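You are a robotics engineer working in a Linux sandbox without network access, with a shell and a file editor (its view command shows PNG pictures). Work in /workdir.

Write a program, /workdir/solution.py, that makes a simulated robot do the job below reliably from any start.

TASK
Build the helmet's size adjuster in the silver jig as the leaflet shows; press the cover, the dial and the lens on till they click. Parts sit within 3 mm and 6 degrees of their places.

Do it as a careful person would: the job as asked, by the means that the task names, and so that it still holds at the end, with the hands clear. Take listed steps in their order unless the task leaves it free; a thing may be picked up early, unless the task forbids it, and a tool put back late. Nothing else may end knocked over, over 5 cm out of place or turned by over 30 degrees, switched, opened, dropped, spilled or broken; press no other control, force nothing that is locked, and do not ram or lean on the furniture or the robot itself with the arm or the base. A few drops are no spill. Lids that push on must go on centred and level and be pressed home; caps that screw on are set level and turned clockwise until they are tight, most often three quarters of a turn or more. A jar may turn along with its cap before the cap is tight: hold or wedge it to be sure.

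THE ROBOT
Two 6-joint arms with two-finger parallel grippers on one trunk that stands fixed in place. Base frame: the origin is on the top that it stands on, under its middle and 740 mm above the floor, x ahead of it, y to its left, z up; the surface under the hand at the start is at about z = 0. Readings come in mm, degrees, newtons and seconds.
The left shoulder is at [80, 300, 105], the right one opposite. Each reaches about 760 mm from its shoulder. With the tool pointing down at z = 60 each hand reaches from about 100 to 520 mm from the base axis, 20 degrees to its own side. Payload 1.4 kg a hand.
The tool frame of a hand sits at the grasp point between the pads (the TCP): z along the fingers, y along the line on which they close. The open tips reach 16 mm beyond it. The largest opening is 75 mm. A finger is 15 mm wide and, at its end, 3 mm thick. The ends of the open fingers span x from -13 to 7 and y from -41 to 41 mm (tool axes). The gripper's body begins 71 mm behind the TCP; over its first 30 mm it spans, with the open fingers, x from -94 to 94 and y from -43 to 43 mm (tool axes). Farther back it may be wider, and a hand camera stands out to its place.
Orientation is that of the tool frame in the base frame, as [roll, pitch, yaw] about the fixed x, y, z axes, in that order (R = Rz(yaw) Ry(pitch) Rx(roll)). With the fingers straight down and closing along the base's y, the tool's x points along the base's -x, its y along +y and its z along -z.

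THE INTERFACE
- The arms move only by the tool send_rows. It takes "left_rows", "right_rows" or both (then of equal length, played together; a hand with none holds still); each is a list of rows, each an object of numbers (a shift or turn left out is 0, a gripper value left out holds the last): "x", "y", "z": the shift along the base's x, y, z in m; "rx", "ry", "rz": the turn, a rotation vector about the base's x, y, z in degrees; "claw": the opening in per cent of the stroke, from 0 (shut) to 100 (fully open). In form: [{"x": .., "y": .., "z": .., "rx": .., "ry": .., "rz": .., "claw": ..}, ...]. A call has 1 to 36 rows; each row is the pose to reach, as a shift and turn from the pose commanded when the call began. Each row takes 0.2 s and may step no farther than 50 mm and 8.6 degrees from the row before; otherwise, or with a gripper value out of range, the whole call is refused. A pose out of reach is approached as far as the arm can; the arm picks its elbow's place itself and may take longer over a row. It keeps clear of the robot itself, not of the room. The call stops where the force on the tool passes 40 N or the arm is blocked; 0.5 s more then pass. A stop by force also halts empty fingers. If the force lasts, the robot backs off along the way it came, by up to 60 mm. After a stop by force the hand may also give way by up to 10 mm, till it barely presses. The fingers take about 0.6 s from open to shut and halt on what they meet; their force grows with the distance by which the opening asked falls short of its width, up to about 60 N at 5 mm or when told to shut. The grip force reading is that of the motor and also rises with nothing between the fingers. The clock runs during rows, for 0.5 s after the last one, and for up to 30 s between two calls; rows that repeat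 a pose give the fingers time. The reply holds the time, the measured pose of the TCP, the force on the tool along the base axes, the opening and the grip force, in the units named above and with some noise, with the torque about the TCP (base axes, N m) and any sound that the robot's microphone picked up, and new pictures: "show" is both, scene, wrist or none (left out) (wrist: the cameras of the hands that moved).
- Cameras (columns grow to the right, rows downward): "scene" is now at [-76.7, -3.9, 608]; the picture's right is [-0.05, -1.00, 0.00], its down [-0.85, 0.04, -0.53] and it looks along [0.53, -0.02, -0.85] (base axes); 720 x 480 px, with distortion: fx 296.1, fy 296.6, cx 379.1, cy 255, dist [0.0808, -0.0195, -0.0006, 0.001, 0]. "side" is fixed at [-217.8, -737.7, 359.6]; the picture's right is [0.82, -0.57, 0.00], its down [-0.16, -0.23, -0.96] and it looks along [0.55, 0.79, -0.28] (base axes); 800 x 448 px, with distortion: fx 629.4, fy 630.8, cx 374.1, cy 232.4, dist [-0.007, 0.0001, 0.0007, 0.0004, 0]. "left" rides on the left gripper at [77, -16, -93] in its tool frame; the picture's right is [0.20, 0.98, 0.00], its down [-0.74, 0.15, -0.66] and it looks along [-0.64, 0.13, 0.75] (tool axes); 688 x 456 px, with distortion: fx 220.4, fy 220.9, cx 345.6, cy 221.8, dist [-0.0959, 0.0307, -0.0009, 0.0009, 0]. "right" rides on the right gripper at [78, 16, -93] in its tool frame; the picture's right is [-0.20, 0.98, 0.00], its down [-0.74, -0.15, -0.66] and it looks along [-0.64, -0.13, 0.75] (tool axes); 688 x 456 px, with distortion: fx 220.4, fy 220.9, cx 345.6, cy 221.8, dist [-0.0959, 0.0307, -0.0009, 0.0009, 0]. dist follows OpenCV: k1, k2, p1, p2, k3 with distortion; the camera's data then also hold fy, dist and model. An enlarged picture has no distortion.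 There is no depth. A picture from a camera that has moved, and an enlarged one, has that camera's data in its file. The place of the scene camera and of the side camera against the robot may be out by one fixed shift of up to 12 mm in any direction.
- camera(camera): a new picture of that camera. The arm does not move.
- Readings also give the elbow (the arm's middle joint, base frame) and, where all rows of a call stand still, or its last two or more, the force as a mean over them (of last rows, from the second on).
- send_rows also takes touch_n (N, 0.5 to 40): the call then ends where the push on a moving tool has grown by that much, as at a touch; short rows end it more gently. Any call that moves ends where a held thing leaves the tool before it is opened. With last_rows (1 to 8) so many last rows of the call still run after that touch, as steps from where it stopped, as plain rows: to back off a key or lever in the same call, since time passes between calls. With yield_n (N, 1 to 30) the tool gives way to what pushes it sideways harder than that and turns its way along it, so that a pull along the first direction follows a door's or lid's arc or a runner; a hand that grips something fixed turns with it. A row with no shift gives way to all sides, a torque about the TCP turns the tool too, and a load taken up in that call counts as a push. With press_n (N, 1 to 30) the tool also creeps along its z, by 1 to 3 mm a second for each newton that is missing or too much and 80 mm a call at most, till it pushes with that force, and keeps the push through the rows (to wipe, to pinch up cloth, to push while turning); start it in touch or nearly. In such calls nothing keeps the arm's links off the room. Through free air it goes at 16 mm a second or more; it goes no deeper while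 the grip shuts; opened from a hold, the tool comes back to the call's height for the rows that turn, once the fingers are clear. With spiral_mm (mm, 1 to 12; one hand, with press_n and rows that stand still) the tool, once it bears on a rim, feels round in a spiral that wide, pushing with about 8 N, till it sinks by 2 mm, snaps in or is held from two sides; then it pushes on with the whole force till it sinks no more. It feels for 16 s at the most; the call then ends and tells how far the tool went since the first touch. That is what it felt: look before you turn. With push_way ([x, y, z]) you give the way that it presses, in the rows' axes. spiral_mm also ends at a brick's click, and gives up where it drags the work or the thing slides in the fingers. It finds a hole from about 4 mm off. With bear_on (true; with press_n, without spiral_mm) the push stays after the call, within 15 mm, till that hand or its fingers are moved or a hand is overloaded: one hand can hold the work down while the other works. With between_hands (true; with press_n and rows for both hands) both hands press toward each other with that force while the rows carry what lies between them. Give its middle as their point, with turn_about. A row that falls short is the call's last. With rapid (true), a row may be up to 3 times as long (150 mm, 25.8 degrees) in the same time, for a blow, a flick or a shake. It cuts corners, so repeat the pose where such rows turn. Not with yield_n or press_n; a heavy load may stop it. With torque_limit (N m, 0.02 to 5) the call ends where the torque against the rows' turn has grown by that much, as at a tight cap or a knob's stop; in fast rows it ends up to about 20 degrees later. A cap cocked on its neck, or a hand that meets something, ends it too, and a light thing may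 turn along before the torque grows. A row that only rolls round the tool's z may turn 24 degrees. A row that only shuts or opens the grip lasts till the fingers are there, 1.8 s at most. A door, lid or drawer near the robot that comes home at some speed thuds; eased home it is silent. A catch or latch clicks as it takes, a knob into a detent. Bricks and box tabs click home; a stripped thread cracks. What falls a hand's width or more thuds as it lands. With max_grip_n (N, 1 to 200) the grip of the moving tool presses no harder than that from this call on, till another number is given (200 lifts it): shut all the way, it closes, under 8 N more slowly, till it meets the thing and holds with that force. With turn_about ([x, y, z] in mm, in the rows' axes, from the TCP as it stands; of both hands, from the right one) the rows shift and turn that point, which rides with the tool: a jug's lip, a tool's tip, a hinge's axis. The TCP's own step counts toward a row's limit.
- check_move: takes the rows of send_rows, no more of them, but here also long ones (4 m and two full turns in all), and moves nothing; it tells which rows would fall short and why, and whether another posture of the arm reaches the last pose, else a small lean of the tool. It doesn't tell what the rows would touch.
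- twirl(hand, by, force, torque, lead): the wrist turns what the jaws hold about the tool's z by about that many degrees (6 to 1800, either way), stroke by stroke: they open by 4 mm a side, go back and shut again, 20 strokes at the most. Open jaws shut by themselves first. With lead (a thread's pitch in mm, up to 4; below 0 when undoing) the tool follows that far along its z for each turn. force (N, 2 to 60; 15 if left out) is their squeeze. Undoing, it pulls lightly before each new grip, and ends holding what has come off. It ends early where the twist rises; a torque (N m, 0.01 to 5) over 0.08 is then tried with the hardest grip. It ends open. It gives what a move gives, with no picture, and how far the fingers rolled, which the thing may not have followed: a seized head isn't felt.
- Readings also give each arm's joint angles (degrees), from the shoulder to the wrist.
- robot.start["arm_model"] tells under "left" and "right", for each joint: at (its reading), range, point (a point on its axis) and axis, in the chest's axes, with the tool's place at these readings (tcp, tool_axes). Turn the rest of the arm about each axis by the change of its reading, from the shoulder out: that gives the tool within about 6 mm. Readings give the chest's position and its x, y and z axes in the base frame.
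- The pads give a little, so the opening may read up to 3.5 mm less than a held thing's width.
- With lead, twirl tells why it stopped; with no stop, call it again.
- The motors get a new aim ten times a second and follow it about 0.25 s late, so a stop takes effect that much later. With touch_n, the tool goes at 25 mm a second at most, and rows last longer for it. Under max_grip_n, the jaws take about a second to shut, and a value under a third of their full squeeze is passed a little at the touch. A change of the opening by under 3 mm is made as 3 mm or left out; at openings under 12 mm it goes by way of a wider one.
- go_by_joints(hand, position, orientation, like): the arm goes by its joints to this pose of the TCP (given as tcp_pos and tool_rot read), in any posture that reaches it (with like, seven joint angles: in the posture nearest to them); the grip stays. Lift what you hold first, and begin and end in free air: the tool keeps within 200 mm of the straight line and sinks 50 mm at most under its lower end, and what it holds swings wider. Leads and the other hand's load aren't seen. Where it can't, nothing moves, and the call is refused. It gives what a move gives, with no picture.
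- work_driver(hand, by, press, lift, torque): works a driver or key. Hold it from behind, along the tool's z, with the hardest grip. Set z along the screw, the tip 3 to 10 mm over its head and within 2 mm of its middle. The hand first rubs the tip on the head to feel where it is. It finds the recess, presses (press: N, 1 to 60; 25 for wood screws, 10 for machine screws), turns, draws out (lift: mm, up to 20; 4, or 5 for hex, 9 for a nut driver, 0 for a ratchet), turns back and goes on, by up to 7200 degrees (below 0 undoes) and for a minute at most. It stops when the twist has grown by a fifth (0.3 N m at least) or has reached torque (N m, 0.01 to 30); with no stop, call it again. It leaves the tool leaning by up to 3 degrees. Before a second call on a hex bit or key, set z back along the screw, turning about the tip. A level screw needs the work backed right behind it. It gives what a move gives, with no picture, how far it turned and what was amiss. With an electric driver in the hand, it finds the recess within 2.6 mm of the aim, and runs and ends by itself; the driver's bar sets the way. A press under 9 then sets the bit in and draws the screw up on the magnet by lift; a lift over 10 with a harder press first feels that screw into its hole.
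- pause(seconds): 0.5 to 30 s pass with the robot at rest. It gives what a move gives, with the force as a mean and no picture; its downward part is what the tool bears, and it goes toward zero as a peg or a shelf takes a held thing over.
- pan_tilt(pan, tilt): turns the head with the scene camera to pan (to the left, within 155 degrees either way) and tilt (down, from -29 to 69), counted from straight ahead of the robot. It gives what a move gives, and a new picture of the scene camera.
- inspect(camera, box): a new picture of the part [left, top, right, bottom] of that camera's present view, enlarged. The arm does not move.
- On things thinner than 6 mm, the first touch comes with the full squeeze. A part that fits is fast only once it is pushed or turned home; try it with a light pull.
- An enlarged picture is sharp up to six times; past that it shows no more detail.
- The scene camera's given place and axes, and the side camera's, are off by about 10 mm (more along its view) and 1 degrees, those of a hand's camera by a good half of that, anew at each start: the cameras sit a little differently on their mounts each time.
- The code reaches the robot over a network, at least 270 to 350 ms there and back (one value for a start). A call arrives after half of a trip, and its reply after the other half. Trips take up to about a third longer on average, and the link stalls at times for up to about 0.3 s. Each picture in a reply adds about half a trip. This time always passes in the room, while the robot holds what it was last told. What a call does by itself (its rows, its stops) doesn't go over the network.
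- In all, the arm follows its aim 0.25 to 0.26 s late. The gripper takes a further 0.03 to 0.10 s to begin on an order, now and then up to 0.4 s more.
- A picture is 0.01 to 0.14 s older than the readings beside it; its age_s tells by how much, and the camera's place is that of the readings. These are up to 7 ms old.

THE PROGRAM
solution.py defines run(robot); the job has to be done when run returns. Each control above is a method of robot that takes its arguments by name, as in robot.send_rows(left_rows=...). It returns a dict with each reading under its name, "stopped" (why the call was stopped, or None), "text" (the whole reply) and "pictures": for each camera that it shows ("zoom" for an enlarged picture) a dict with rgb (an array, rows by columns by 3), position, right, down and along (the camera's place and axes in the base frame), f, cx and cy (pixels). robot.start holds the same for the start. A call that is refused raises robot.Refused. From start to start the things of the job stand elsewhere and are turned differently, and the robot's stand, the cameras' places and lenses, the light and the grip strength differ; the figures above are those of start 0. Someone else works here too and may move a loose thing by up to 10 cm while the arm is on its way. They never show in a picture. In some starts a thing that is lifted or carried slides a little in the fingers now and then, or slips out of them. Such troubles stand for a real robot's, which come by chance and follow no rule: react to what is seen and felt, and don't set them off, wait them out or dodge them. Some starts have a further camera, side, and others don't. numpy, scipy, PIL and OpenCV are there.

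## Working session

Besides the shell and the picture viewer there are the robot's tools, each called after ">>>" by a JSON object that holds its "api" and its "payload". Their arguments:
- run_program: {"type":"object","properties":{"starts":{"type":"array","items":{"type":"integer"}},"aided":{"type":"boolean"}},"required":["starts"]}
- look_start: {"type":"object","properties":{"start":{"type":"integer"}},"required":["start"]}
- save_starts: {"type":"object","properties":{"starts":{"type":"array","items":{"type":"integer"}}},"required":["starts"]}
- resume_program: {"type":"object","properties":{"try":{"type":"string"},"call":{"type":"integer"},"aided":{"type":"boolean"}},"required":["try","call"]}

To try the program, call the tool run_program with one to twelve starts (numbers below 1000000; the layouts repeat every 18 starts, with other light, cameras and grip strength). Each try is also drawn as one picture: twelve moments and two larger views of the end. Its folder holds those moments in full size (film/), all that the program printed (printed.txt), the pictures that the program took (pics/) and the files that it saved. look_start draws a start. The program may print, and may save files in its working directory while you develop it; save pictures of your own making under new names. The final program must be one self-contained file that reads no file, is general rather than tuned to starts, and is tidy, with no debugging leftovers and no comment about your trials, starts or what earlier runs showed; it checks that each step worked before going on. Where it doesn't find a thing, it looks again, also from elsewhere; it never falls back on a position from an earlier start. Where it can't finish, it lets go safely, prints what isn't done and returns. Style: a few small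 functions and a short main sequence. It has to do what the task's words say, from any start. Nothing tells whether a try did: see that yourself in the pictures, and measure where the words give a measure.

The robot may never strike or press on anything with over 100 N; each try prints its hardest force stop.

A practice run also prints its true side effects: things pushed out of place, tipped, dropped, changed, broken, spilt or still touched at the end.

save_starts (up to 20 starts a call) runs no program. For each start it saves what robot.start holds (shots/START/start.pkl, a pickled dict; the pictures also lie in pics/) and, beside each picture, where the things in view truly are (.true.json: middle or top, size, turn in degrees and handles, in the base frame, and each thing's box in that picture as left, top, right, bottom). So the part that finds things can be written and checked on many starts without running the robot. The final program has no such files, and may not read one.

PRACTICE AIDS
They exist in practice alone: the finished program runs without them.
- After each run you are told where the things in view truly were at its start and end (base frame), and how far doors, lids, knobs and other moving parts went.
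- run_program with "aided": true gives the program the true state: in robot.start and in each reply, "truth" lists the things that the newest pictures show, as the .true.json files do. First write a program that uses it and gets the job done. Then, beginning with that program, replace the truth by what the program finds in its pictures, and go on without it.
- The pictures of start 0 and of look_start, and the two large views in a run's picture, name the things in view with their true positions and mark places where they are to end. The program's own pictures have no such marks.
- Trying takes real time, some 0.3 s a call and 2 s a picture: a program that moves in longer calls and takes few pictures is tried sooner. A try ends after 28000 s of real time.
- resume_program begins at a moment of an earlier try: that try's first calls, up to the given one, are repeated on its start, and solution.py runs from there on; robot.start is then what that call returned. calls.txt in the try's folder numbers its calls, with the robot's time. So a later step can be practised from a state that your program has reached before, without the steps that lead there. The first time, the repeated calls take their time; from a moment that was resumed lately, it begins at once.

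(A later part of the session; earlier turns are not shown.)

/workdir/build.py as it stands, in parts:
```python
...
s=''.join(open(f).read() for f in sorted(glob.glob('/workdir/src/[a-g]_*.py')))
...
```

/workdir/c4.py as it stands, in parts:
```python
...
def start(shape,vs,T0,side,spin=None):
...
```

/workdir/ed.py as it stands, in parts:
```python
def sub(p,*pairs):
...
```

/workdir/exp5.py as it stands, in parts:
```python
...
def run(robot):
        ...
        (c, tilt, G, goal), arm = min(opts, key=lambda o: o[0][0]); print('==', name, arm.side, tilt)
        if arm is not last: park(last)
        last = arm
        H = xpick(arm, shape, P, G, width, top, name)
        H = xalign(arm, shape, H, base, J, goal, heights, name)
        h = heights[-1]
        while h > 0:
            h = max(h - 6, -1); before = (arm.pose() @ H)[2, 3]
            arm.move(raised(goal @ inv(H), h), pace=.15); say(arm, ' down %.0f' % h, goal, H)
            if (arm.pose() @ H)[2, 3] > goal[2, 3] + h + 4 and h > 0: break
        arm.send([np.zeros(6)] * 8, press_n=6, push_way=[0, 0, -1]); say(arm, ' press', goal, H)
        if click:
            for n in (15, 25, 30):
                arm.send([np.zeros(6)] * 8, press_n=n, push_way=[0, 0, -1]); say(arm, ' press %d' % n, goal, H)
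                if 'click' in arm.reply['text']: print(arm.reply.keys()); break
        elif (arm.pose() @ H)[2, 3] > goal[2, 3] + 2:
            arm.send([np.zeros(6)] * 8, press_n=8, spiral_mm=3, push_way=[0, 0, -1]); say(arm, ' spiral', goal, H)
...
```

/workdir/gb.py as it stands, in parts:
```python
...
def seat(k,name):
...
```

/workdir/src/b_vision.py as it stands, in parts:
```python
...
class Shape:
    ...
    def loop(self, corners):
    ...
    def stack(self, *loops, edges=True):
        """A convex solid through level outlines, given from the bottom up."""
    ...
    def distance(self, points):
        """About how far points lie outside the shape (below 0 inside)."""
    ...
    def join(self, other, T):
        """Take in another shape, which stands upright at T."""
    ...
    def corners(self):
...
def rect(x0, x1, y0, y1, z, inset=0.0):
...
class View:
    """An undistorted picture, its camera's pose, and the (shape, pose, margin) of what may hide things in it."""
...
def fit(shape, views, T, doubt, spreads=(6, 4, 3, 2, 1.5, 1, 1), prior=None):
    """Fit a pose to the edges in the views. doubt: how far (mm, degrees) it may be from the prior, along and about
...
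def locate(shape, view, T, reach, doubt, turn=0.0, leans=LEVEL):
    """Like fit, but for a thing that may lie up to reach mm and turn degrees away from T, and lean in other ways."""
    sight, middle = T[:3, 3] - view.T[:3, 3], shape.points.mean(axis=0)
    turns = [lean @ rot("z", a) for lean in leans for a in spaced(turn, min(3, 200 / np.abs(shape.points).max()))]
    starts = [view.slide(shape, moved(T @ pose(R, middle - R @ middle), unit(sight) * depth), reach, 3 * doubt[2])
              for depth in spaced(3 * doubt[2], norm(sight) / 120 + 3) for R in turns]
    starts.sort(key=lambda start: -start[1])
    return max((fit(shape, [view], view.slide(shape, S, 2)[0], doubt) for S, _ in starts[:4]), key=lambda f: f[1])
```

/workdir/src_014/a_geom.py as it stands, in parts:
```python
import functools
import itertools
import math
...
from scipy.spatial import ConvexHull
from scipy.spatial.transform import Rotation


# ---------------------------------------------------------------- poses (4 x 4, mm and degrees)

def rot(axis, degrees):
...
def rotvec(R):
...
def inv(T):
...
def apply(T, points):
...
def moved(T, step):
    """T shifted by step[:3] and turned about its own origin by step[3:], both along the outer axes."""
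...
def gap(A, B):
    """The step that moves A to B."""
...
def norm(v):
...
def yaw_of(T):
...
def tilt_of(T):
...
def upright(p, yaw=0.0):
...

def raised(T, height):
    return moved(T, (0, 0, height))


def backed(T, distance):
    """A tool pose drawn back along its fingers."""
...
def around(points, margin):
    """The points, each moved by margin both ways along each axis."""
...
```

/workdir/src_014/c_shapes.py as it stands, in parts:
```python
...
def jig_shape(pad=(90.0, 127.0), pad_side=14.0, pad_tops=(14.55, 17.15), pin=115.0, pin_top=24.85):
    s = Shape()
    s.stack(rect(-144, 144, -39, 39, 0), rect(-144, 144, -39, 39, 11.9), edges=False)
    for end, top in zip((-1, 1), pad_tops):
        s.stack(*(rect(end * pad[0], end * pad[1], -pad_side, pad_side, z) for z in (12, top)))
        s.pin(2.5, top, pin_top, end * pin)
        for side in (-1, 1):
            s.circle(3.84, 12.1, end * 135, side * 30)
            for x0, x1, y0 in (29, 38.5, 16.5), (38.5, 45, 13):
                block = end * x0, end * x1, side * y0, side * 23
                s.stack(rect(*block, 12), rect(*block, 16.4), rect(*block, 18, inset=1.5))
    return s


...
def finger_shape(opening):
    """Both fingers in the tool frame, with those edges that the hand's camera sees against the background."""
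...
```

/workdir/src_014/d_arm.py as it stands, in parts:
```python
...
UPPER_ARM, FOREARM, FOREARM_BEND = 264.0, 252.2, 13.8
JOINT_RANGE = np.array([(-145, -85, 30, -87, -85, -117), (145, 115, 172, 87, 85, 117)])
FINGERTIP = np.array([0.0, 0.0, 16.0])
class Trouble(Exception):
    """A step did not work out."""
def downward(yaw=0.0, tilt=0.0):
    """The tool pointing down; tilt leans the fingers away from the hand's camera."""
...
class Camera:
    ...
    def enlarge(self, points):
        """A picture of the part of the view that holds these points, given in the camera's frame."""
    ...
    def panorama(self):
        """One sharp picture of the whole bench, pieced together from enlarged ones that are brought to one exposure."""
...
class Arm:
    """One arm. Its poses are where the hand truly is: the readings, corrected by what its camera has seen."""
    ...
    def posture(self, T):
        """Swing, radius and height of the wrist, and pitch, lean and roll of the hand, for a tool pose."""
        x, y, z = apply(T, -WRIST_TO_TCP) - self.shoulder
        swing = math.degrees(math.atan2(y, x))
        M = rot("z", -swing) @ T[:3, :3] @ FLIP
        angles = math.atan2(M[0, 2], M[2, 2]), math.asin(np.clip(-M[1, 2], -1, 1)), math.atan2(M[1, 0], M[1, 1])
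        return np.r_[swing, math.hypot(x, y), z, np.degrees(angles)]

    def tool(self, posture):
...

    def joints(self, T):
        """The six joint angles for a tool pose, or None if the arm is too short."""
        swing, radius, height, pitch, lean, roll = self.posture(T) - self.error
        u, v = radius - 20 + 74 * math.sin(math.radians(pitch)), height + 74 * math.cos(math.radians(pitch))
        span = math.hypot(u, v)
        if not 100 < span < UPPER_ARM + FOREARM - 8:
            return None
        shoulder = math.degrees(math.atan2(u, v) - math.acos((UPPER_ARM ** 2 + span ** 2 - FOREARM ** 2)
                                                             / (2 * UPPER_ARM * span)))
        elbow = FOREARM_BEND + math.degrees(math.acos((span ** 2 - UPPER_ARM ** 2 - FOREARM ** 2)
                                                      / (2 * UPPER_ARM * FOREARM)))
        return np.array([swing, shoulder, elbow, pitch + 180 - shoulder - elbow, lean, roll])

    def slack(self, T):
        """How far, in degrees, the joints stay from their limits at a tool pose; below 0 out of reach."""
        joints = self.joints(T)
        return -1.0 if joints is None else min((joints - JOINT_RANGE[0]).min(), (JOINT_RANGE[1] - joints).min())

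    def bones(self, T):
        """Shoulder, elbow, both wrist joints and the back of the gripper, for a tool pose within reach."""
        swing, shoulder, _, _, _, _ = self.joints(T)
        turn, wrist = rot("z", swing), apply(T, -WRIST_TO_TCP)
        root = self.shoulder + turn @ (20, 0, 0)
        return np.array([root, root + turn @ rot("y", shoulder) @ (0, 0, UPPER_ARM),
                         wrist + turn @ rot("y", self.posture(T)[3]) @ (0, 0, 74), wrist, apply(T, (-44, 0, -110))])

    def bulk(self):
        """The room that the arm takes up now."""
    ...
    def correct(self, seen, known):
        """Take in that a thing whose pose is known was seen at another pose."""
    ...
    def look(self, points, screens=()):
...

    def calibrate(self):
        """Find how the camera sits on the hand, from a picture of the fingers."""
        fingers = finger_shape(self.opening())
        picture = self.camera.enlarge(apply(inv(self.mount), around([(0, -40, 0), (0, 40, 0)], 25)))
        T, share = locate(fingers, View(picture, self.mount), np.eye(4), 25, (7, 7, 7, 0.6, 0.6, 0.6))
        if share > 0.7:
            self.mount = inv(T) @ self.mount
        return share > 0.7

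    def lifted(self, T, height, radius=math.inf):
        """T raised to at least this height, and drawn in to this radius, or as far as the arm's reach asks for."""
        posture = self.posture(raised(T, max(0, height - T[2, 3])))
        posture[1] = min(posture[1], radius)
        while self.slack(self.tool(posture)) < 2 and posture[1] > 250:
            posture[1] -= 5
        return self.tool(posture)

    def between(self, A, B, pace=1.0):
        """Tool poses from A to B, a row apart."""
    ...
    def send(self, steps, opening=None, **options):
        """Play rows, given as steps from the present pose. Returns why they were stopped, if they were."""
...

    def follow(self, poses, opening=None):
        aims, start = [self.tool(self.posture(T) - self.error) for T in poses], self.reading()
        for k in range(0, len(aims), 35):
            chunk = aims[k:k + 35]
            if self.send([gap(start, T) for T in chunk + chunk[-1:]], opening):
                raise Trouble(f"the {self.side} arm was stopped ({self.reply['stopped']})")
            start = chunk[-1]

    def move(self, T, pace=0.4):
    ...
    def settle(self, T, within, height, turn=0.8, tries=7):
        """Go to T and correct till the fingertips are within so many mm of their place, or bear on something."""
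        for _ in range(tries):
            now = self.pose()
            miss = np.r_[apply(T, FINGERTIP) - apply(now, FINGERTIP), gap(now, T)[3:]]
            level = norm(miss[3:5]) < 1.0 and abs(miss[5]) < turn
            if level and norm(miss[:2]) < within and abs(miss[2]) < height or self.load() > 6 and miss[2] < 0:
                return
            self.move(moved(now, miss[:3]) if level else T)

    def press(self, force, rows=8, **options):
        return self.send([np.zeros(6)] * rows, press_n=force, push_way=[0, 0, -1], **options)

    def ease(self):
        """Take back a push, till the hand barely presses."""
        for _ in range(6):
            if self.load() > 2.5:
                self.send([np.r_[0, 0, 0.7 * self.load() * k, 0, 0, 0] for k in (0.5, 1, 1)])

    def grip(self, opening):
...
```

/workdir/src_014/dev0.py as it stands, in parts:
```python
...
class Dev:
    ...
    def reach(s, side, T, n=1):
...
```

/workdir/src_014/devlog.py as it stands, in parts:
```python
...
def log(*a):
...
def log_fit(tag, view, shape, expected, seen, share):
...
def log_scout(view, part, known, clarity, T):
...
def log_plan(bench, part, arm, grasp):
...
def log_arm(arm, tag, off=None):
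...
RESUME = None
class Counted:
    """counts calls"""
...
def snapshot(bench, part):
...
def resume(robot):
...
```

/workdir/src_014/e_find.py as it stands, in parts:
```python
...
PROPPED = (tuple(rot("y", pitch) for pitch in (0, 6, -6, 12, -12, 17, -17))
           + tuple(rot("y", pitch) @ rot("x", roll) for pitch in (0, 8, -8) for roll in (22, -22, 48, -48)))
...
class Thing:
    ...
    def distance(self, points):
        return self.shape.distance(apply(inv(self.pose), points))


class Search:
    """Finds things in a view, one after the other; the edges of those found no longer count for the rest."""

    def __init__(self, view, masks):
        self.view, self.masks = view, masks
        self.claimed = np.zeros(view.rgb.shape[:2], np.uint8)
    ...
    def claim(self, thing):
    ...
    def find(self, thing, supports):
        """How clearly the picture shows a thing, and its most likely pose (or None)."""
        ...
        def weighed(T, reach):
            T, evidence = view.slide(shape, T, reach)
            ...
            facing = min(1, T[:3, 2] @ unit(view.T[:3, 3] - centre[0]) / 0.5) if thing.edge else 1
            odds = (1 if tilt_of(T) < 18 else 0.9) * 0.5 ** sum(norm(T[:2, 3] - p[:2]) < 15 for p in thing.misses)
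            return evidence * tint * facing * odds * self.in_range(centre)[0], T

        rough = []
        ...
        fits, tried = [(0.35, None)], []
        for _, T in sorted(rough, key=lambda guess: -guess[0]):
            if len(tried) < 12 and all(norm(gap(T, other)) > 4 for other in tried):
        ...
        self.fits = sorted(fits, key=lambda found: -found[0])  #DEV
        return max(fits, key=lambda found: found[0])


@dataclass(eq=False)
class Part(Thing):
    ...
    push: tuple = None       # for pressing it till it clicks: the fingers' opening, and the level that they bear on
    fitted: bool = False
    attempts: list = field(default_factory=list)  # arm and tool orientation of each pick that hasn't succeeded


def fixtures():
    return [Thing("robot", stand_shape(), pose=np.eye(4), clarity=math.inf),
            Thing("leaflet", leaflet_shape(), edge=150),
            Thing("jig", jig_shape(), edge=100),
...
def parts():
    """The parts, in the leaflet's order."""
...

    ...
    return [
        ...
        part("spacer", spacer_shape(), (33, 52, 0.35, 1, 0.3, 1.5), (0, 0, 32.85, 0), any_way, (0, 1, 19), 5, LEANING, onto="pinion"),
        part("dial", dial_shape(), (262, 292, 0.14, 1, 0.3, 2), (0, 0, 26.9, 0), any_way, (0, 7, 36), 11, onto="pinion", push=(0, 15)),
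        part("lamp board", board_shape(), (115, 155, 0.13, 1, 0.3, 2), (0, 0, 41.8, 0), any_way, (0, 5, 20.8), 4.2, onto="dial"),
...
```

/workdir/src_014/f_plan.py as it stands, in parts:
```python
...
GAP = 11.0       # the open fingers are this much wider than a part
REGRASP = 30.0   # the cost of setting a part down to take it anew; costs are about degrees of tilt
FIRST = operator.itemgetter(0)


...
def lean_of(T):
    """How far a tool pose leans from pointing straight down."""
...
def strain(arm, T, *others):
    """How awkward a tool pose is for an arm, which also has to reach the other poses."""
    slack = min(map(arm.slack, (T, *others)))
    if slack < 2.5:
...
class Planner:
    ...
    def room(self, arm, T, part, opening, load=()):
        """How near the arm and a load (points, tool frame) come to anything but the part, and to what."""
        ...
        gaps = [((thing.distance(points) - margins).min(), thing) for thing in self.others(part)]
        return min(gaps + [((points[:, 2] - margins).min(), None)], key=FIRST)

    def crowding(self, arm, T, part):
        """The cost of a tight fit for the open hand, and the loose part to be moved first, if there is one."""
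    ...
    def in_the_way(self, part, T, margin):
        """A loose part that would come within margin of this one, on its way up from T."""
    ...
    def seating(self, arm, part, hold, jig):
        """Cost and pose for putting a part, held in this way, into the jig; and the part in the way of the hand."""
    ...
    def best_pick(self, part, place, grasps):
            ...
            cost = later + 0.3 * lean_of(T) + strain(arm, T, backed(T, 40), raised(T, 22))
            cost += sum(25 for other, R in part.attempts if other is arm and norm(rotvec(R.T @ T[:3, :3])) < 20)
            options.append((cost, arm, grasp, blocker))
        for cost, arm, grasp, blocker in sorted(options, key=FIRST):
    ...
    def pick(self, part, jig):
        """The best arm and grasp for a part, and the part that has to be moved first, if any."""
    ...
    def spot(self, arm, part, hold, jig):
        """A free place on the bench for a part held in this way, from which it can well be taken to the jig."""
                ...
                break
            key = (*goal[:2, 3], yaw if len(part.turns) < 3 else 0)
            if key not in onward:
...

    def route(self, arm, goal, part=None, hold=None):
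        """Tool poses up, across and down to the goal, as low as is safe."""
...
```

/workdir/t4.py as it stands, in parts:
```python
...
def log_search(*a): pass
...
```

```bash
cd /workdir && python - <<'E'
from ed import sub
sub('src/c_shapes.py',
("    s.stack(rect(-144, 144, -39, 39, 0), rect(-144, 144, -39, 39, 11.9), edges=False)\n",
"""    shoulder, face = rect(-145, 145, -39.8, 39.8, 10.8), rect(-145, 145, -39.8, 39.8, 11.95, inset=1)
    s.stack(rect(-145, 145, -39.8, 39.8, 0), shoulder, face, edges=False)
    s.loop(shoulder)
    s.loop(face)
"""))
sub('src/d_arm.py',
(('    def joints(self, T):','    def bones(self, T):'),'''    def joints(self, T):
        """The six joint angles for a tool pose."""
        swing, radius, height, pitch, lean, roll = self.posture(T) - self.error
        u, v = radius - 20 + 74 * math.sin(math.radians(pitch)), height + 74 * math.cos(math.radians(pitch))
        span = min(max(math.hypot(u, v), 50), UPPER_ARM + FOREARM - 1)
        shoulder = math.degrees(math.atan2(u, v) - math.acos((UPPER_ARM ** 2 + span ** 2 - FOREARM ** 2)
                                                             / (2 * UPPER_ARM * span)))
        elbow = FOREARM_BEND + math.degrees(math.acos((span ** 2 - UPPER_ARM ** 2 - FOREARM ** 2)
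                                                      / (2 * UPPER_ARM * FOREARM)))
        return np.array([swing, shoulder, elbow, pitch + 180 - shoulder - elbow, lean, roll]), radius, pitch

    def slack(self, *poses):
        """How far, in degrees, the arm stays from its joints' limits and its own foot; below 0 out of reach."""
        slacks = []
        for joints, radius, pitch in map(self.joints, poses):
            least_radius = max(155 + 2.1 * pitch, 205 + 0.6 * pitch - 1.4 * abs(joints[5]))
            slacks += [*(joints - JOINT_RANGE[0]), *(JOINT_RANGE[1] - joints), (radius - least_radius) / 3]
        return min(slacks)

'''),
('''The six joint angles for a tool pose."""''','''The six joint angles for a tool pose, with the wrist's radius and the hand's pitch."""'''),
("swing, shoulder, _, _, _, _ = self.joints(T)","(swing, shoulder, *_), _, pitch = self.joints(T)"),
('rot("y", self.posture(T)[3]) @ (0, 0, 74)','rot("y", pitch) @ (0, 0, 74)'),
("for a tool pose within reach.","for a tool pose."),
("(-145, -85, 30, -87, -85, -117)","(-145, -85, 31.5, -87, -85, -117)"),
(('    def calibrate(self):','    def lifted('),'''    def calibrate(self):
        """Find how the camera sits on the hand, from a picture of the open fingers."""
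        picture = self.camera.enlarge(apply(inv(self.mount), around([(0, -40, 0), (0, 40, 0)], 25)))
        T, share = locate(finger_shape(self.opening()), View(picture, self.mount), np.eye(4), 25,
                          (7, 7, 7, 0.6, 0.6, 0.6))
        log("  calibrate", self.side, "%.2f" % share, gap(np.eye(4), T))  #DEV
        if share < 0.7:
            raise Trouble(f"the {self.side} hand's fingers don't show clearly")
        self.mount = inv(T) @ self.mount

'''),
("    def follow(self, poses, opening=None):","    def follow(self, poses, opening=None, **options):"),
("for T in chunk + chunk[-1:]], opening):","for T in chunk + chunk[-1:]], opening, **options):"),
("""or bear on something.\"\"\"
""","""or bear on something.\"\"\"
        if self.slack(T) < 0.5:
            raise Trouble(f"the {self.side} arm doesn't reach far enough")
"""),
(('    def press(self','    def ease(self'),'''    def press(self, force, rows=8):
        self.send([np.zeros(6)] * rows, press_n=force, push_way=[0, 0, -1])

    def wring(self, centre, force):
        """Turn to and fro about the upright through a point, while pressing."""
        turns = [pose(rot("z", a), centre - rot("z", a) @ centre) for a in (5, 10, 13, 7, 0, -7, -13, -10, -5, 0)]
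        self.follow([turn @ self.pose() for turn in turns], press_n=force, push_way=[0, 0, -1])

'''))
sub('src/e_find.py',
("0.5 ** sum(norm(T[:2, 3] - p[:2]) < 15 for p in thing.misses)","0.7 ** thing.missed_at(T)"),
('''        return self.shape.distance(apply(inv(self.pose), points))
''','''        return self.shape.distance(apply(inv(self.pose), points))

    def missed_at(self, T):
        return sum(norm(T[:2, 3] - place[:2]) < 15 for place in self.misses)

    def extent(self, T, margin):
        return around(apply(T, self.shape.corners()), margin)
'''),
('''    fitted: bool = False
    attempts: list = field(default_factory=list)  # arm and tool orientation of each pick that hasn't succeeded
''','''    fitted: bool = False
    attempts: list = field(default_factory=list)  # arm and tool pose of each pick that hasn't succeeded

    @property
    def round(self):
        return not self.edge
'''),
('any_way, (0, 7, 36), 11, onto="pinion"','any_way, (0, 7, 36), 11, onto="ratchet ring"'))
sub('src/f_plan.py',
("slack = min(map(arm.slack, (T, *others)))","slack = arm.slack(T, *others)"),
("""            cost += sum(25 for other, R in part.attempts if other is arm and norm(rotvec(R.T @ T[:3, :3])) < 20)
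""","""            cost += sum(25 for other, tried in part.attempts if other is arm and norm(gap(tried, T)) < 25)
"""),
("yaw if len(part.turns) < 3 else 0","0 if part.round else yaw"),
('''    def route(self,''','''    def lookouts(self, arm, place):
        """Tool poses from which the hand's camera looks down on a place, the handiest first."""
        options = [(strain(arm, T) + 0.1 * back, T) for yaw in range(0, 360, 30) for back in range(0, 250, 60)
                   for T in [pose(downward(yaw), place * (1, 1, 0) + rot("z", yaw) @ (-back, 0, 95))]]
        for cost, T in sorted(options, key=FIRST):
            if cost < math.inf and self.room(arm, T, None, 75)[0] > 30:
                yield T

    def route(self,'''))
E
cat > src/g_job.py <<'E'


# ---------------------------------------------------------------- keeping track of the bench

PARKED = (120, 280, 180)  # swing outward, radius and height of the wrist
ASIDE = PARKED, (0, 380, 175)
SWEEP = [(x, y, 0) for x in (50, 220, 400) for y in (-480, -290, -100, 100, 290, 480) if (x, abs(y)) != (50, 290)]
CONFIRMED = 0.47  # a thing counts as seen where this share of its edges shows


@dataclass
class Held:
    arm: Arm
    part: Part
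    hold: np.ndarray    # the part's pose in the tool frame
    share: float = 1.0  # the share of its edges that showed there

    def pose(self):
        return self.arm.pose() @ self.hold

    def tool_for(self, T, height=0.0):
        return raised(T @ inv(self.hold), height)


class Bench:
    """The robot, and what it knows of the things before it."""

    def __init__(self, robot):
        self.arms = [Arm(robot, side) for side in ("left", "right")]
        self.scene, self.scene_error = Camera(robot, "scene"), np.eye(4)
        self.stand, self.leaflet, self.jig, *self.trays = fixtures()
        self.parts = parts()
        self.things = [self.stand, self.leaflet, self.jig, *self.trays, *self.parts]
        self.planner = Planner(self.arms, self.things)
        self.held = None
        robot.pan_tilt(pan=0, tilt=60)

    def loose(self):
        return [part for part in self.parts if not part.fitted]

    def screens(self, but=None):
        """The parts on and over the jig, as what may hide something there."""
        placed = [(part, self.held.pose() if self.held and self.held.part is part else part.pose)
                  for part in self.parts if part is not but and part.pose is not None]
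        return [(part.detail, T, -0.2 if but and part.fitted else 0.7) for part, T in placed
                if self.jig.distance(T[:3, 3]) < 90]

    def go(self, arm, goal, opening=None):
        load = (self.held.part, self.held.hold) if self.held and self.held.arm is arm else ()
        arm.follow(self.planner.route(arm, goal, *load), opening)
        log_arm(arm, "go room %.0f" % self.planner.route_room, gap(goal, arm.pose()))  #DEV

    def park(self, arm, place=PARKED):
        goal = arm.tool([place[0] * arm.sign, *place[1:], 0, 0, 0])
        if norm(gap(arm.pose(), goal)) > 40:
            self.go(arm, goal)

    def overview(self):
        """A picture of the whole bench, tied to the base frame by the arms' base plates."""
        view = self.scene.panorama()
        T, share = locate(self.stand.shape, view, np.eye(4), 50, (12, 12, 15, 0.7, 0.7, 1), 2)
        log("  stand %.2f" % share, gap(np.eye(4), T))  #DEV
        if share > 0.65:
            self.scene_error = T
        view.T = inv(self.scene_error) @ view.T
        return view

    def search(self, view):
        """Look in a view for all that hasn't been seen clearly; the plain grey parts come last."""
        search = Search(view, [(self.stand.shape, np.eye(4), -20)] + [(arm.bulk(), np.eye(4), 0) for arm in self.arms])
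        loose, supports = sorted(self.loose(), key=lambda part: part.colour is None), []
        for thing in [thing for thing in self.things if thing not in loose] + loose:
            if thing.clarity < 1:
                clarity, T = search.find(thing, supports if thing in loose else [])
                if T is not None and clarity > thing.clarity:
                    thing.clarity, thing.pose = clarity, T
            if thing.clarity > 0:
                search.claim(thing)
                if thing is self.leaflet:
                    search.masks.append((thing.shape, thing.pose, 0))
                elif thing not in loose or thing.edge and thing.colour:
                    supports.append(thing)
        log_search(self, view)  #DEV

    def survey(self, wanted):
        """Find the loose things anew, with the arms in one place after the other till the wanted ones are clear."""
        for thing in self.leaflet, *self.loose():
            thing.clarity = 0.0
        for place in ASIDE:
            for arm in self.arms:
                self.park(arm, place)
            self.search(self.overview())
            if all(thing.clarity >= 1 for thing in wanted):
                break
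        if self.jig.pose is None:
            raise Trouble("the jig isn't to be seen")
        self.jig.pose = upright((*self.jig.pose[:2, 3], 0), yaw_of(self.jig.pose) % 180 - 180)
        bands = [part for part in self.loose() if part.rests is PROPPED and part.clarity >= 1]
        poses = sorted((band.pose for band in bands), key=lambda T: norm(gap(T, self.jig.pose)[:2]))
        for band, T in zip(bands, poses):
            band.pose = T

    def search_below(self, arm, place):
        """A search in the hand camera's view of a place, and the things that are known to lie there."""
        view = arm.look(around(place, 130))
        masks = [(self.stand.shape, np.eye(4), -20), (self.leaflet.shape, self.leaflet.pose, 0), *view.screens]
        search, known = Search(view, [mask for mask in masks if mask[1] is not None]), []
        for thing in self.jig, *self.trays, *self.parts:
            if thing.clarity >= 1 and norm(thing.pose[:3, 3] - place) < 330:
                T, share = locate(thing.shape, view, thing.pose, 18, (8, 8, 3, 1.5, 1.5, 3))
                known.append(replace(thing, pose=T if share > 0.4 else thing.pose))
                search.claim(known[-1])
        return search, known

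    def scout(self, part):
        """Look for a part with the hands' cameras: first where it seemed to be, then all over the bench."""
        guess = (self.jig.pose if part.pose is None else part.pose)[:3, 3] * (1, 1, 0)
        part.clarity = 0.0
        for place in sorted([guess, *np.array(SWEEP, float)], key=lambda place: norm(place - guess)):
            arm = min(self.arms, key=lambda arm: norm(arm.shoulder - place))
            self.employ(arm)
            for lookout in itertools.islice(self.planner.lookouts(arm, place), 1):
                self.go(arm, lookout, 75)
                search, known = self.search_below(arm, place)
                clarity, T = search.find(part, known)
                log_scout(search.view, part, known, clarity, T)  #DEV
                if clarity > 0.6:
                    part.pose = T
                if (clarity > 0.6 or place is guess and part.pose is not None) and sight_part(arm, part, least=0.55):
                    part.clarity = max(1, clarity)
                    return
        raise Trouble(f"the {part.name} isn't to be seen")

    def sight_jig(self, arm, rough=False):
        """Correct the arm by where its camera shows the jig."""
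        jig = self.jig
        view = arm.look(jig.extent(jig.pose, 15 if rough else 0), self.screens())
        seen, share = (jig.pose, 0) if rough else locate(jig.shape, view, jig.pose, 8, (3, 3, 1.5, 0.7, 0.7, 1), 1)
        if share < 0.6:
            wider = locate(jig.shape, view, jig.pose, 35, (10, 10, 5, 2, 2, 4), 10)
            seen, share = max((seen, share), wider, key=SECOND)
        log_fit("jig", view, jig.shape, jig.pose, seen, share)  #DEV
        if share < CONFIRMED:
            raise Trouble("the jig doesn't look as it should")
        arm.correct(seen, jig.pose)

    def looks_at_jig(self, arm):
        """Take the empty hand to one place after the other from which its camera sees the jig."""
        for lookout in itertools.islice(self.planner.lookouts(arm, self.jig.pose[:3, 3]), 3):
            self.go(arm, lookout, 75)
            yield

    def employ(self, arm):
        """Get the other arm out of the way, and let this one take its bearings if it has none."""
        self.park(next(other for other in self.arms if other is not arm))
        if arm.oriented:
            return
        for _ in self.looks_at_jig(arm):
            with contextlib.suppress(Trouble):
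                arm.calibrate()
                self.sight_jig(arm, rough=True)
                arm.oriented = True
                log("  error", arm.side, arm.error)  #DEV
                return
        raise Trouble(f"the {arm.side} arm can't take its bearings")


# ---------------------------------------------------------------- picking up and setting down

def gripping(arm, part):
    return -5 < arm.opening() - part.grip[2] < 3


def sight_part(arm, part, rough=True, least=CONFIRMED):
    """Measure with the hand's camera where a part lies. Returns whether enough of its edges showed."""
    view = arm.look(part.extent(part.pose, 22 if rough else 5))
    if rough:
        roll, pitch = np.minimum(12, 400 / np.abs(part.shape.points).max(axis=0)[1::-1])
        leans = [rot("x", a) for a in (0, roll, -roll)] + [rot("y", a) for a in (pitch, -pitch)]
        if part.rests is PROPPED or tilt_of(part.pose) > 70:
            leans += [R @ rot("z" if part.rests is PROPPED else "x", 180) for R in leans]
        seen, share = locate(part.detail, view, part.pose, 25, (10, 10, 7, 3, 3, 4), 12 if part.round else 6, leans)
    else:
        seen, share = locate(part.detail, view, part.pose, 4, (2, 2, 1, 1.5, 1.5, 2))
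    log_fit(part.name + (" rough" if rough else " fine"), view, part.detail, part.pose, seen, share)  #DEV
    if share < least:
        part.misses.append(part.pose[:3, 3])
    else:
        part.pose = seen
    return share >= least


def sight_held(held, view):
    """Measure how a part sits in the fingers; if it doesn't show as well as before, it may have slid."""
    shape, expected = held.part.detail, held.pose()
    seen, share = fit(shape, [view], expected, (0.7, 0.7, 0.5, 1, 1, 1), (3, 2, 1.5, 1, 1))
    if share < 0.9 * held.share:
        leans = [rot(held.hold[1, :3], angle) for angle in (0, 5, -5, 11, -11, 18, -18)]
        seen, share = max((seen, share), locate(shape, view, expected, 8, [2] * 6, 0, leans), key=SECOND)
    log_fit(held.part.name + " held", view, shape, expected, seen, share)  #DEV
    if share < CONFIRMED or not gripping(held.arm, held.part):
        raise Trouble(f"the {held.part.name} isn't held as it should be")
    held.hold, held.share = inv(held.arm.pose()) @ seen, share


def approach(bench, part):
    """Bring an open hand just over a part. Returns the arm, and the grasp."""
    clear = part.shape.corners()[:, 2].max() - part.grip[1] + 3
    for _ in range(3):
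        arm, grasp, _ = bench.planner.pick(part, bench.jig.pose)
        log_plan(bench, part, arm, grasp)  #DEV
        bench.employ(arm)
        thought = part.pose
        part.attempts.append((arm, thought @ grasp))
        bench.go(arm, backed(thought @ grasp, clear + 20), part.grip[2] + GAP)
        if not sight_part(arm, part):
            break
        twist = upright((0, 0, 0), -yaw_of(inv(thought) @ part.pose) * part.round)
        T = part.pose @ twist @ grasp
        if norm(gap(thought, part.pose @ twist)) < 12 and arm.slack(T, backed(T, clear)) > 1.5:
            arm.settle(backed(T, clear), 1.5, 2, 1.5)
            return arm, twist @ grasp
        part.attempts.pop()
    raise Trouble(f"the {part.name} isn't where it seemed to be")


def take(bench, part):
    """Pick a part up."""
    arm, grasp = approach(bench, part)
    if not sight_part(arm, part, rough=False):
        raise Trouble(f"the {part.name} isn't where it was")
    arm.move(backed(part.pose @ grasp, 3), 0.3)
    arm.settle(part.pose @ grasp, 1.0, 0.8, 1.2, tries=5)
    held = Held(arm, part, inv(arm.pose()) @ part.pose)
    log_arm(arm, "grasp", gap(part.pose @ grasp, arm.pose()))  #DEV
    if norm(gap(part.pose @ grasp, arm.pose())[:3]) > 4:
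        raise Trouble(f"the fingers don't get round the {part.name}")
    arm.grip(0)
    log_arm(arm, "shut")  #DEV
    if not gripping(arm, part):
        raise Trouble(f"the fingers missed the {part.name}")
    bench.held = held
    arm.move(raised(arm.pose(), 28))
    sight_held(held, arm.look(part.extent(held.pose(), 6)))
    part.attempts.pop()
    return held


def let_go(bench):
    arm, part = bench.held.arm, bench.held.part
    arm.ease()
    arm.grip(max(arm.opening() + 6, part.grip[2] + GAP))
    log_arm(arm, "open")  #DEV
    bench.held = None
    arm.move(backed(arm.pose(), 32))


def set_down(bench, held):
    """Put the held part in a free place on the bench."""
    arm, goal = held.arm, bench.planner.spot(held.arm, held.part, held.hold, bench.jig.pose)
    log("  spot", goal[:3, 3], round(yaw_of(goal)), round(tilt_of(goal)))  #DEV
    bench.go(arm, held.tool_for(goal, 28))
    arm.settle(held.tool_for(goal, 7), 3, 2, 3)
    for _ in range(3):
        if arm.load() < 3:
            arm.press(3, rows=6)
            log_arm(arm, "touch", gap(goal, held.pose()))  #DEV
    held.part.pose = on_bench(held.pose())
    let_go(bench)


def free_hands(bench):
    """Put down what is held, and take the hands away from the work."""
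    held = bench.held
    if held:
        held.part.pose = on_bench(held.pose())
        held.arm.ease()
        held.arm.move(raised(held.arm.pose(), 25))
        if held.arm.opening() > 3:
            set_down(bench, held)
        bench.held = None
    for arm in bench.arms:
        if arm.pose()[2, 3] < 70:
            arm.ease()
            arm.grip(arm.opening() + 8)
            arm.move(backed(arm.pose(), 32))


# ---------------------------------------------------------------- building

PROBES = [rot("z", a) @ (r, 0, 0) for r, angles in ((0, (0, 0)), (1.2, (0, 120, 240, 60, 180, 300)),
                                                     (2.2, (30, 150, 270, 90, 210, 330))) for a in angles]


def sight_seated(bench, part, view, reach):
    """Where a part in the jig shows if it sits at the height that is expected, and the share of its edges that show."""
    view.screens += bench.screens(but=part)
    doubt = 0.7, 0.7, 0.1, 0.1, 0.1, 3 if part.round else 1
    seen, share = locate(part.detail, view, part.pose, reach, doubt, 12 * part.round)
    log_fit(part.name + " seated", view, part.detail, part.pose, seen, share)  #DEV
    return upright((*seen[:2, 3], part.pose[2, 3]), yaw_of(seen)), share


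def align(bench, held, goal, height):
    """Bring the held part to this height over its seat, looking at the jig, at the part and at what it goes onto,
    till the looks tell nothing new. Returns the seat."""
    arm, part = held.arm, held.part
    base = next((other for other in bench.parts if other.name == part.onto), None)
    for _ in range(3):
        arm.settle(held.tool_for(goal, height), 1.2, 1.5, 1.0, tries=4)
        before = held.pose()
        bench.sight_jig(arm)
        view = arm.look(np.r_[part.extent(held.pose(), 6), part.extent(raised(goal, -8), 6)])
        sight_held(held, view)
        if arm.slack(held.tool_for(goal), held.tool_for(goal, height)) < 1 or lean_of(inv(held.hold)) > 24:
            raise Trouble(f"the {part.name} has turned in the fingers")
        if base:
            T, share = sight_seated(bench, base, view, 1)
            if share > CONFIRMED and norm(gap(bench.jig.pose, T)[:2]) < 2:
                base.pose = T
            goal = moved(goal, gap(goal, base.pose)[:3] * (1, 1, 0))
        if norm(gap(before, held.pose())) < 2:
            break
    return goal


def lower(held, goal):
    """Lower the held part till it bears on something; twist a round one that catches. Returns whether it went in."""
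    arm, part = held.arm, held.part

    def home():
        miss = gap(goal, held.pose())
        return miss[2] < (3.5 if part.push else 2.5) and norm(miss[:2]) < 4.5

    arm.settle(held.tool_for(goal, part.entry + 3), 0.5, 1.2, 0.4, tries=5)
    log_arm(arm, "ready", gap(goal, held.pose()))  #DEV
    for height in np.linspace(part.entry + 3, 0, math.ceil(part.entry / 6 + 1.5))[1:]:
        if arm.load() < 4:
            arm.move(held.tool_for(goal, height), 0.15)
            log_arm(arm, "down %.0f" % height, gap(goal, held.pose()))  #DEV
    arm.press(6)
    log_arm(arm, "press", gap(goal, held.pose()))  #DEV
    if part.round and not home():
        arm.wring(held.pose()[:3, 3], 6)
        log_arm(arm, "wring", gap(goal, held.pose()))  #DEV
    return home()


def insert(bench, held, goal):
    """Put the held part into its seat and let go of it. If it catches, lift it and try a little to the side."""
    arm, part = held.arm, held.part
    top = max(apply(thing.pose, thing.shape.corners())[:, 2].max() for thing in bench.things
              if thing is bench.jig or thing in bench.parts and thing.fitted)
    hover = max(part.entry + 16, top - goal[2, 3] + 10)
    bench.go(arm, held.tool_for(goal, hover))
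    goal = align(bench, held, goal, hover)
    for offset in PROBES:
        log("  probe", offset)  #DEV
        goal = align(bench, held, goal, part.entry + 4)
        if lower(held, moved(goal, offset)):
            part.pose = goal
            return let_go(bench)
        arm.ease()
        arm.move(raised(arm.pose(), 5))
    raise Trouble(f"the {part.name} won't go in")


def sits_right(bench, arm, part):
    """Look whether a part sits in its seat; one that sits too high or askew seems to lie to the side."""
    goal = part.pose
    part.pose = raised(goal, 1.2 * bool(part.push and not arm.clicked))
    bench.sight_jig(arm)
    T, share = sight_seated(bench, part, arm.look(part.extent(part.pose, 10)), 5 if part.round else 18)
    miss = gap(part.pose, T)
    right = share > CONFIRMED and norm(miss[:2]) < 2.4 and (part.round or abs(miss[5]) < 4)
    part.pose = upright(goal[:3, 3] + 0.7 * miss[:3], yaw_of(T)) if right else goal
    return right


def press_home(arm, part):
    """Press on the middle of a part with the fingertips till it clicks."""
    opening, level = part.push
    turns = [downward(yaw, tilt) for yaw in range(0, 360, 15) for tilt in (0, 8, 16)]
    T = min((pose(R, apply(part.pose, (0, 0, level)) - R @ FINGERTIP) for R in turns),
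            key=lambda T: strain(arm, T, raised(T, 25)) + lean_of(T) + 0.1 * norm(gap(T, arm.pose())[3:]))
    arm.follow(arm.between(arm.pose(), raised(T, 22), 0.5), opening)
    arm.settle(raised(T, 5), 0.8, 1.5, 3)
    for force, rows in (5, 6), (14, 6), (24, 8), (30, 14):
        if not arm.clicked:
            arm.press(force, rows)
            log_arm(arm, "push %d" % force, gap(T, arm.pose()))  #DEV
    for _ in range(5):
        if not arm.clicked and arm.load() < 35 and not arm.reply["stopped"]:
            arm.send([np.r_[0, 0, -2.0 * k, 0, 0, 0] for k in (1, 2, 2)])
            log_arm(arm, "more", gap(T, arm.pose()))  #DEV
    arm.ease()
    log_arm(arm, "eased", gap(T, arm.pose()))  #DEV
    arm.move(raised(arm.pose(), 25))


def finish(bench, arm, part):
    """See that a part sits in its seat, and press it till it clicks if it has to; if in doubt, look from elsewhere."""
    for _ in itertools.chain([None], bench.looks_at_jig(arm)):
        with contextlib.suppress(Trouble):
            if sits_right(bench, arm, part):
                if part.push and not arm.clicked:
                    press_home(arm, part)
                if arm.clicked or not part.push:
                    break
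        log("  DOUBT", part.name)  #DEV
    else:
        if not (part.push and arm.clicked):
            raise Trouble(f"the {part.name} doesn't sit right")
    part.fitted, part.clarity = True, math.inf


def advance(bench, part):
    """Carry a part, or one that is in its way, to its next place."""
    planner, jig = bench.planner, bench.jig.pose
    if part.clarity < 1.2 or part.missed_at(part.pose) or tilt_of(part.pose) > 70:
        bench.scout(part)
    blocker = (planner.in_the_way(part, part.pose, 0) or planner.in_the_way(part, raised(jig @ part.seat, -5), 5)
               or planner.pick(part, jig)[2])
    held = take(bench, blocker or part)
    cost, goal, blocker = planner.seating(held.arm, held.part, held.hold, jig)
    log("  seating %.0f" % cost, blocker and blocker.name)  #DEV
    if held.part is not part or cost == math.inf or blocker:
        return set_down(bench, held)
    held.arm.clicked = False
    insert(bench, held, goal)
    finish(bench, held.arm, part)


def fit_part(bench, part):
    troubled = False
    for _ in range(12):
        try:
            if troubled:
                free_hands(bench)
                bench.survey([part])
                troubled = False
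            snapshot(bench, part)  #DEV
            advance(bench, part)
        except Trouble as trouble:
            print(f"Trying again, as {trouble}.")
            log("TROUBLE", trouble)  #DEV
            troubled = True
        if part.fitted:
            return
    raise Trouble(f"the {part.name} could not be fitted")


def withdraw(bench):
    """Leave the hands empty and clear of the work."""
    for _ in range(3):
        with contextlib.suppress(Trouble):
            free_hands(bench)
            for arm in bench.arms:
                bench.park(arm)
            return
    print("The hands could not be taken clear.")


def run(robot):
    robot = Counted(robot)  #DEV
    if RESUME: return resume(robot)  #DEV
    bench = Bench(robot)
    try:
        bench.survey(bench.things)
        for part in bench.parts:
            log("==", part.name, "t=%.0f" % max(a.reply["clock"] for a in bench.arms))  #DEV
            fit_part(bench, part)
        print("The size adjuster is built.")
    except Trouble as trouble:
        print(f"Stopped, as {trouble}. Not fitted:", ", ".join(part.name for part in bench.loose()))
    withdraw(bench)
    log("end t=%.0f" % max(a.reply["clock"] for a in bench.arms))  #DEV
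E
python - <<'E'
from ed import sub
sub('src/a_geom.py',("import functools\n","import contextlib\nimport functools\n"),
("import Rotation\n","import Rotation\n\nFIRST, SECOND = operator.itemgetter(0), operator.itemgetter(1)\n"),
("def raised(T, height):","def on_bench(T):\n    return upright((*T[:2, 3], 0), yaw_of(T))\n\n\ndef raised(T, height):"))
sub('src/f_plan.py',("FIRST = operator.itemgetter(0)\n",""))
sub('src/b_vision.py',("key=lambda f: f[1])","key=SECOND)"),("starts.sort(key=lambda start: -start[1])","starts.sort(key=SECOND, reverse=True)"))
sub('src/e_find.py',("key=lambda found: found[0])\n\n","key=FIRST)\n\n"),("sorted(rough, key=lambda guess: -guess[0])","sorted(rough, key=FIRST, reverse=True)"))
E
python build.py; cat t4.py par.sh t7.py
```

```text
1670 lines dev
# offline survey -> worlds/k.pkl
from devv import *
os.makedirs('worlds',exist_ok=True)
def log_search(*a): pass
class B(Bench):
    def __init__(s,k):
        r=FakeRobot(k); r.pan_tilt=lambda **kw:None; Bench.__init__(s,r); s.k=k; s.tags=list('psps'); s.n=0
        s.scene.panorama=lambda: pano(k,s.tags.pop(0))
    def park(s,arm,place=None):
        arm.reply=fakearm(s.k,arm.side,s.tags[0]).reply
        if len(s.tags)==2: raise StopIteration
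for k in map(int,sys.argv[1:]):
    b=B(k); out=[str(k)]; t0=time.time()
    try: b.survey(b.things)
    except StopIteration: out.append('UNCLEAR')
    for th in b.things[1:]:
        out.append('%s %.1f'%(th.name.split()[-1][:3],th.clarity))
        tt=[t for t in truths(k) if t['name']==th.name.split()[-1] and t['name']!='leaflet']
        if tt and th.pose is not None:
            c=apply(th.pose,(th.shape.corners().min(0)+th.shape.corners().max(0))/2)
            t=min(tt,key=lambda t:norm(c-t['centre'])); e=norm((c-t['centre'])[:2]); dz=c[2]-t['centre'][2]; dt=tilt_of(th.pose)-t['tilt']
            if e>5 or abs(dz)>4 or abs(dt)>5: out.append('[e%.0f z%.0f t%.0f/%d]'%(e,dz,tilt_of(th.pose),t['tilt']))
    pickle.dump({t.name:t.pose for t in b.things},open('worlds/%d.pkl'%k,'wb')); print(*out,'v%d %.0fs'%(4-len(b.tags),time.time()-t0),flush=True)
export OMP_NUM_THREADS=1 OPENBLAS_NUM_THREADS=1; (python "$@" 0 1 2 3 4 5 6 7 8 > v/o1 2>&1 & python "$@" 9 10 11 12 13 14 15 16 17 > v/o2 2>&1; wait); cat v/o1 v/o2
# offline planner test
from devv import *
for k in map(int,sys.argv[1:]):
    r=FakeRobot(k); r.pan_tilt=lambda **kw:None; b=Bench(r); W=pickle.load(open('worlds/%d.pkl'%k,'rb'))
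    for t in b.things: t.pose=W[t.name]
    def put(arm,T):
        arm.reply=dict(arm.reply); arm.reply[arm.side+'_tcp_pos']=T[:3,3]; arm.reply[arm.side+'_tool_rot']=Rotation.from_matrix(T[:3,:3]).as_euler('xyz',degrees=True)
    for a in b.arms: put(a,a.tool([120*a.sign,280,180,0,0,0]))
    P,J=b.planner,b.jig.pose; out=[]; t0=time.time(); rooms=[]
    try:
      for part in b.parts:
        for _ in range(4):
            bl=P.in_the_way(part,part.pose,0) or P.in_the_way(part,raised(J@part.seat,-5),5) or P.pick(part,J)[2]
            m=bl or part; arm,g,_=P.pick(m,J); c=P.cost; T=m.pose@g
            P.route(arm,backed(T,35)); rooms.append(P.route_room)
            s='%s:%s c%.0f l%.0f r%.0f'%(m.name.split()[-1][:3],arm.side[0],c,lean_of(T),P.room(arm,T,m,m.grip[2]+GAP)[0]); put(arm,raised(T,28))
            cost,goal,b2=P.seating(arm,m,inv(g),J)
            if m is not part or cost==math.inf or b2:
                goal=P.spot(arm,m,inv(g),J); P.route(arm,raised(goal@g,28),m,inv(g)); rooms.append(P.route_room)
                m.pose=upright((*goal[:2,3],0),yaw_of(goal)); out.append(s+' ->(%.0f,%.0f l%.0f)'%(*goal[:2,3],lean_of(goal@g))); put(arm,backed(goal@g,32))
            else:
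                P.route(arm,raised(goal@g,30),m,inv(g)); rooms.append(P.route_room)
                m.pose=goal; m.fitted=True; out.append(s+('>l%.0f'%lean_of(goal@g) if lean_of(goal@g)>1 else '')); put(arm,backed(goal@g,32)); break
        else: out.append('FAILED')
    except Trouble as e: out.append(str(e))
    print(k,' | '.join(out),'minroom %.0f'%min(rooms),'%.0fs'%(time.time()-t0),flush=True)
```

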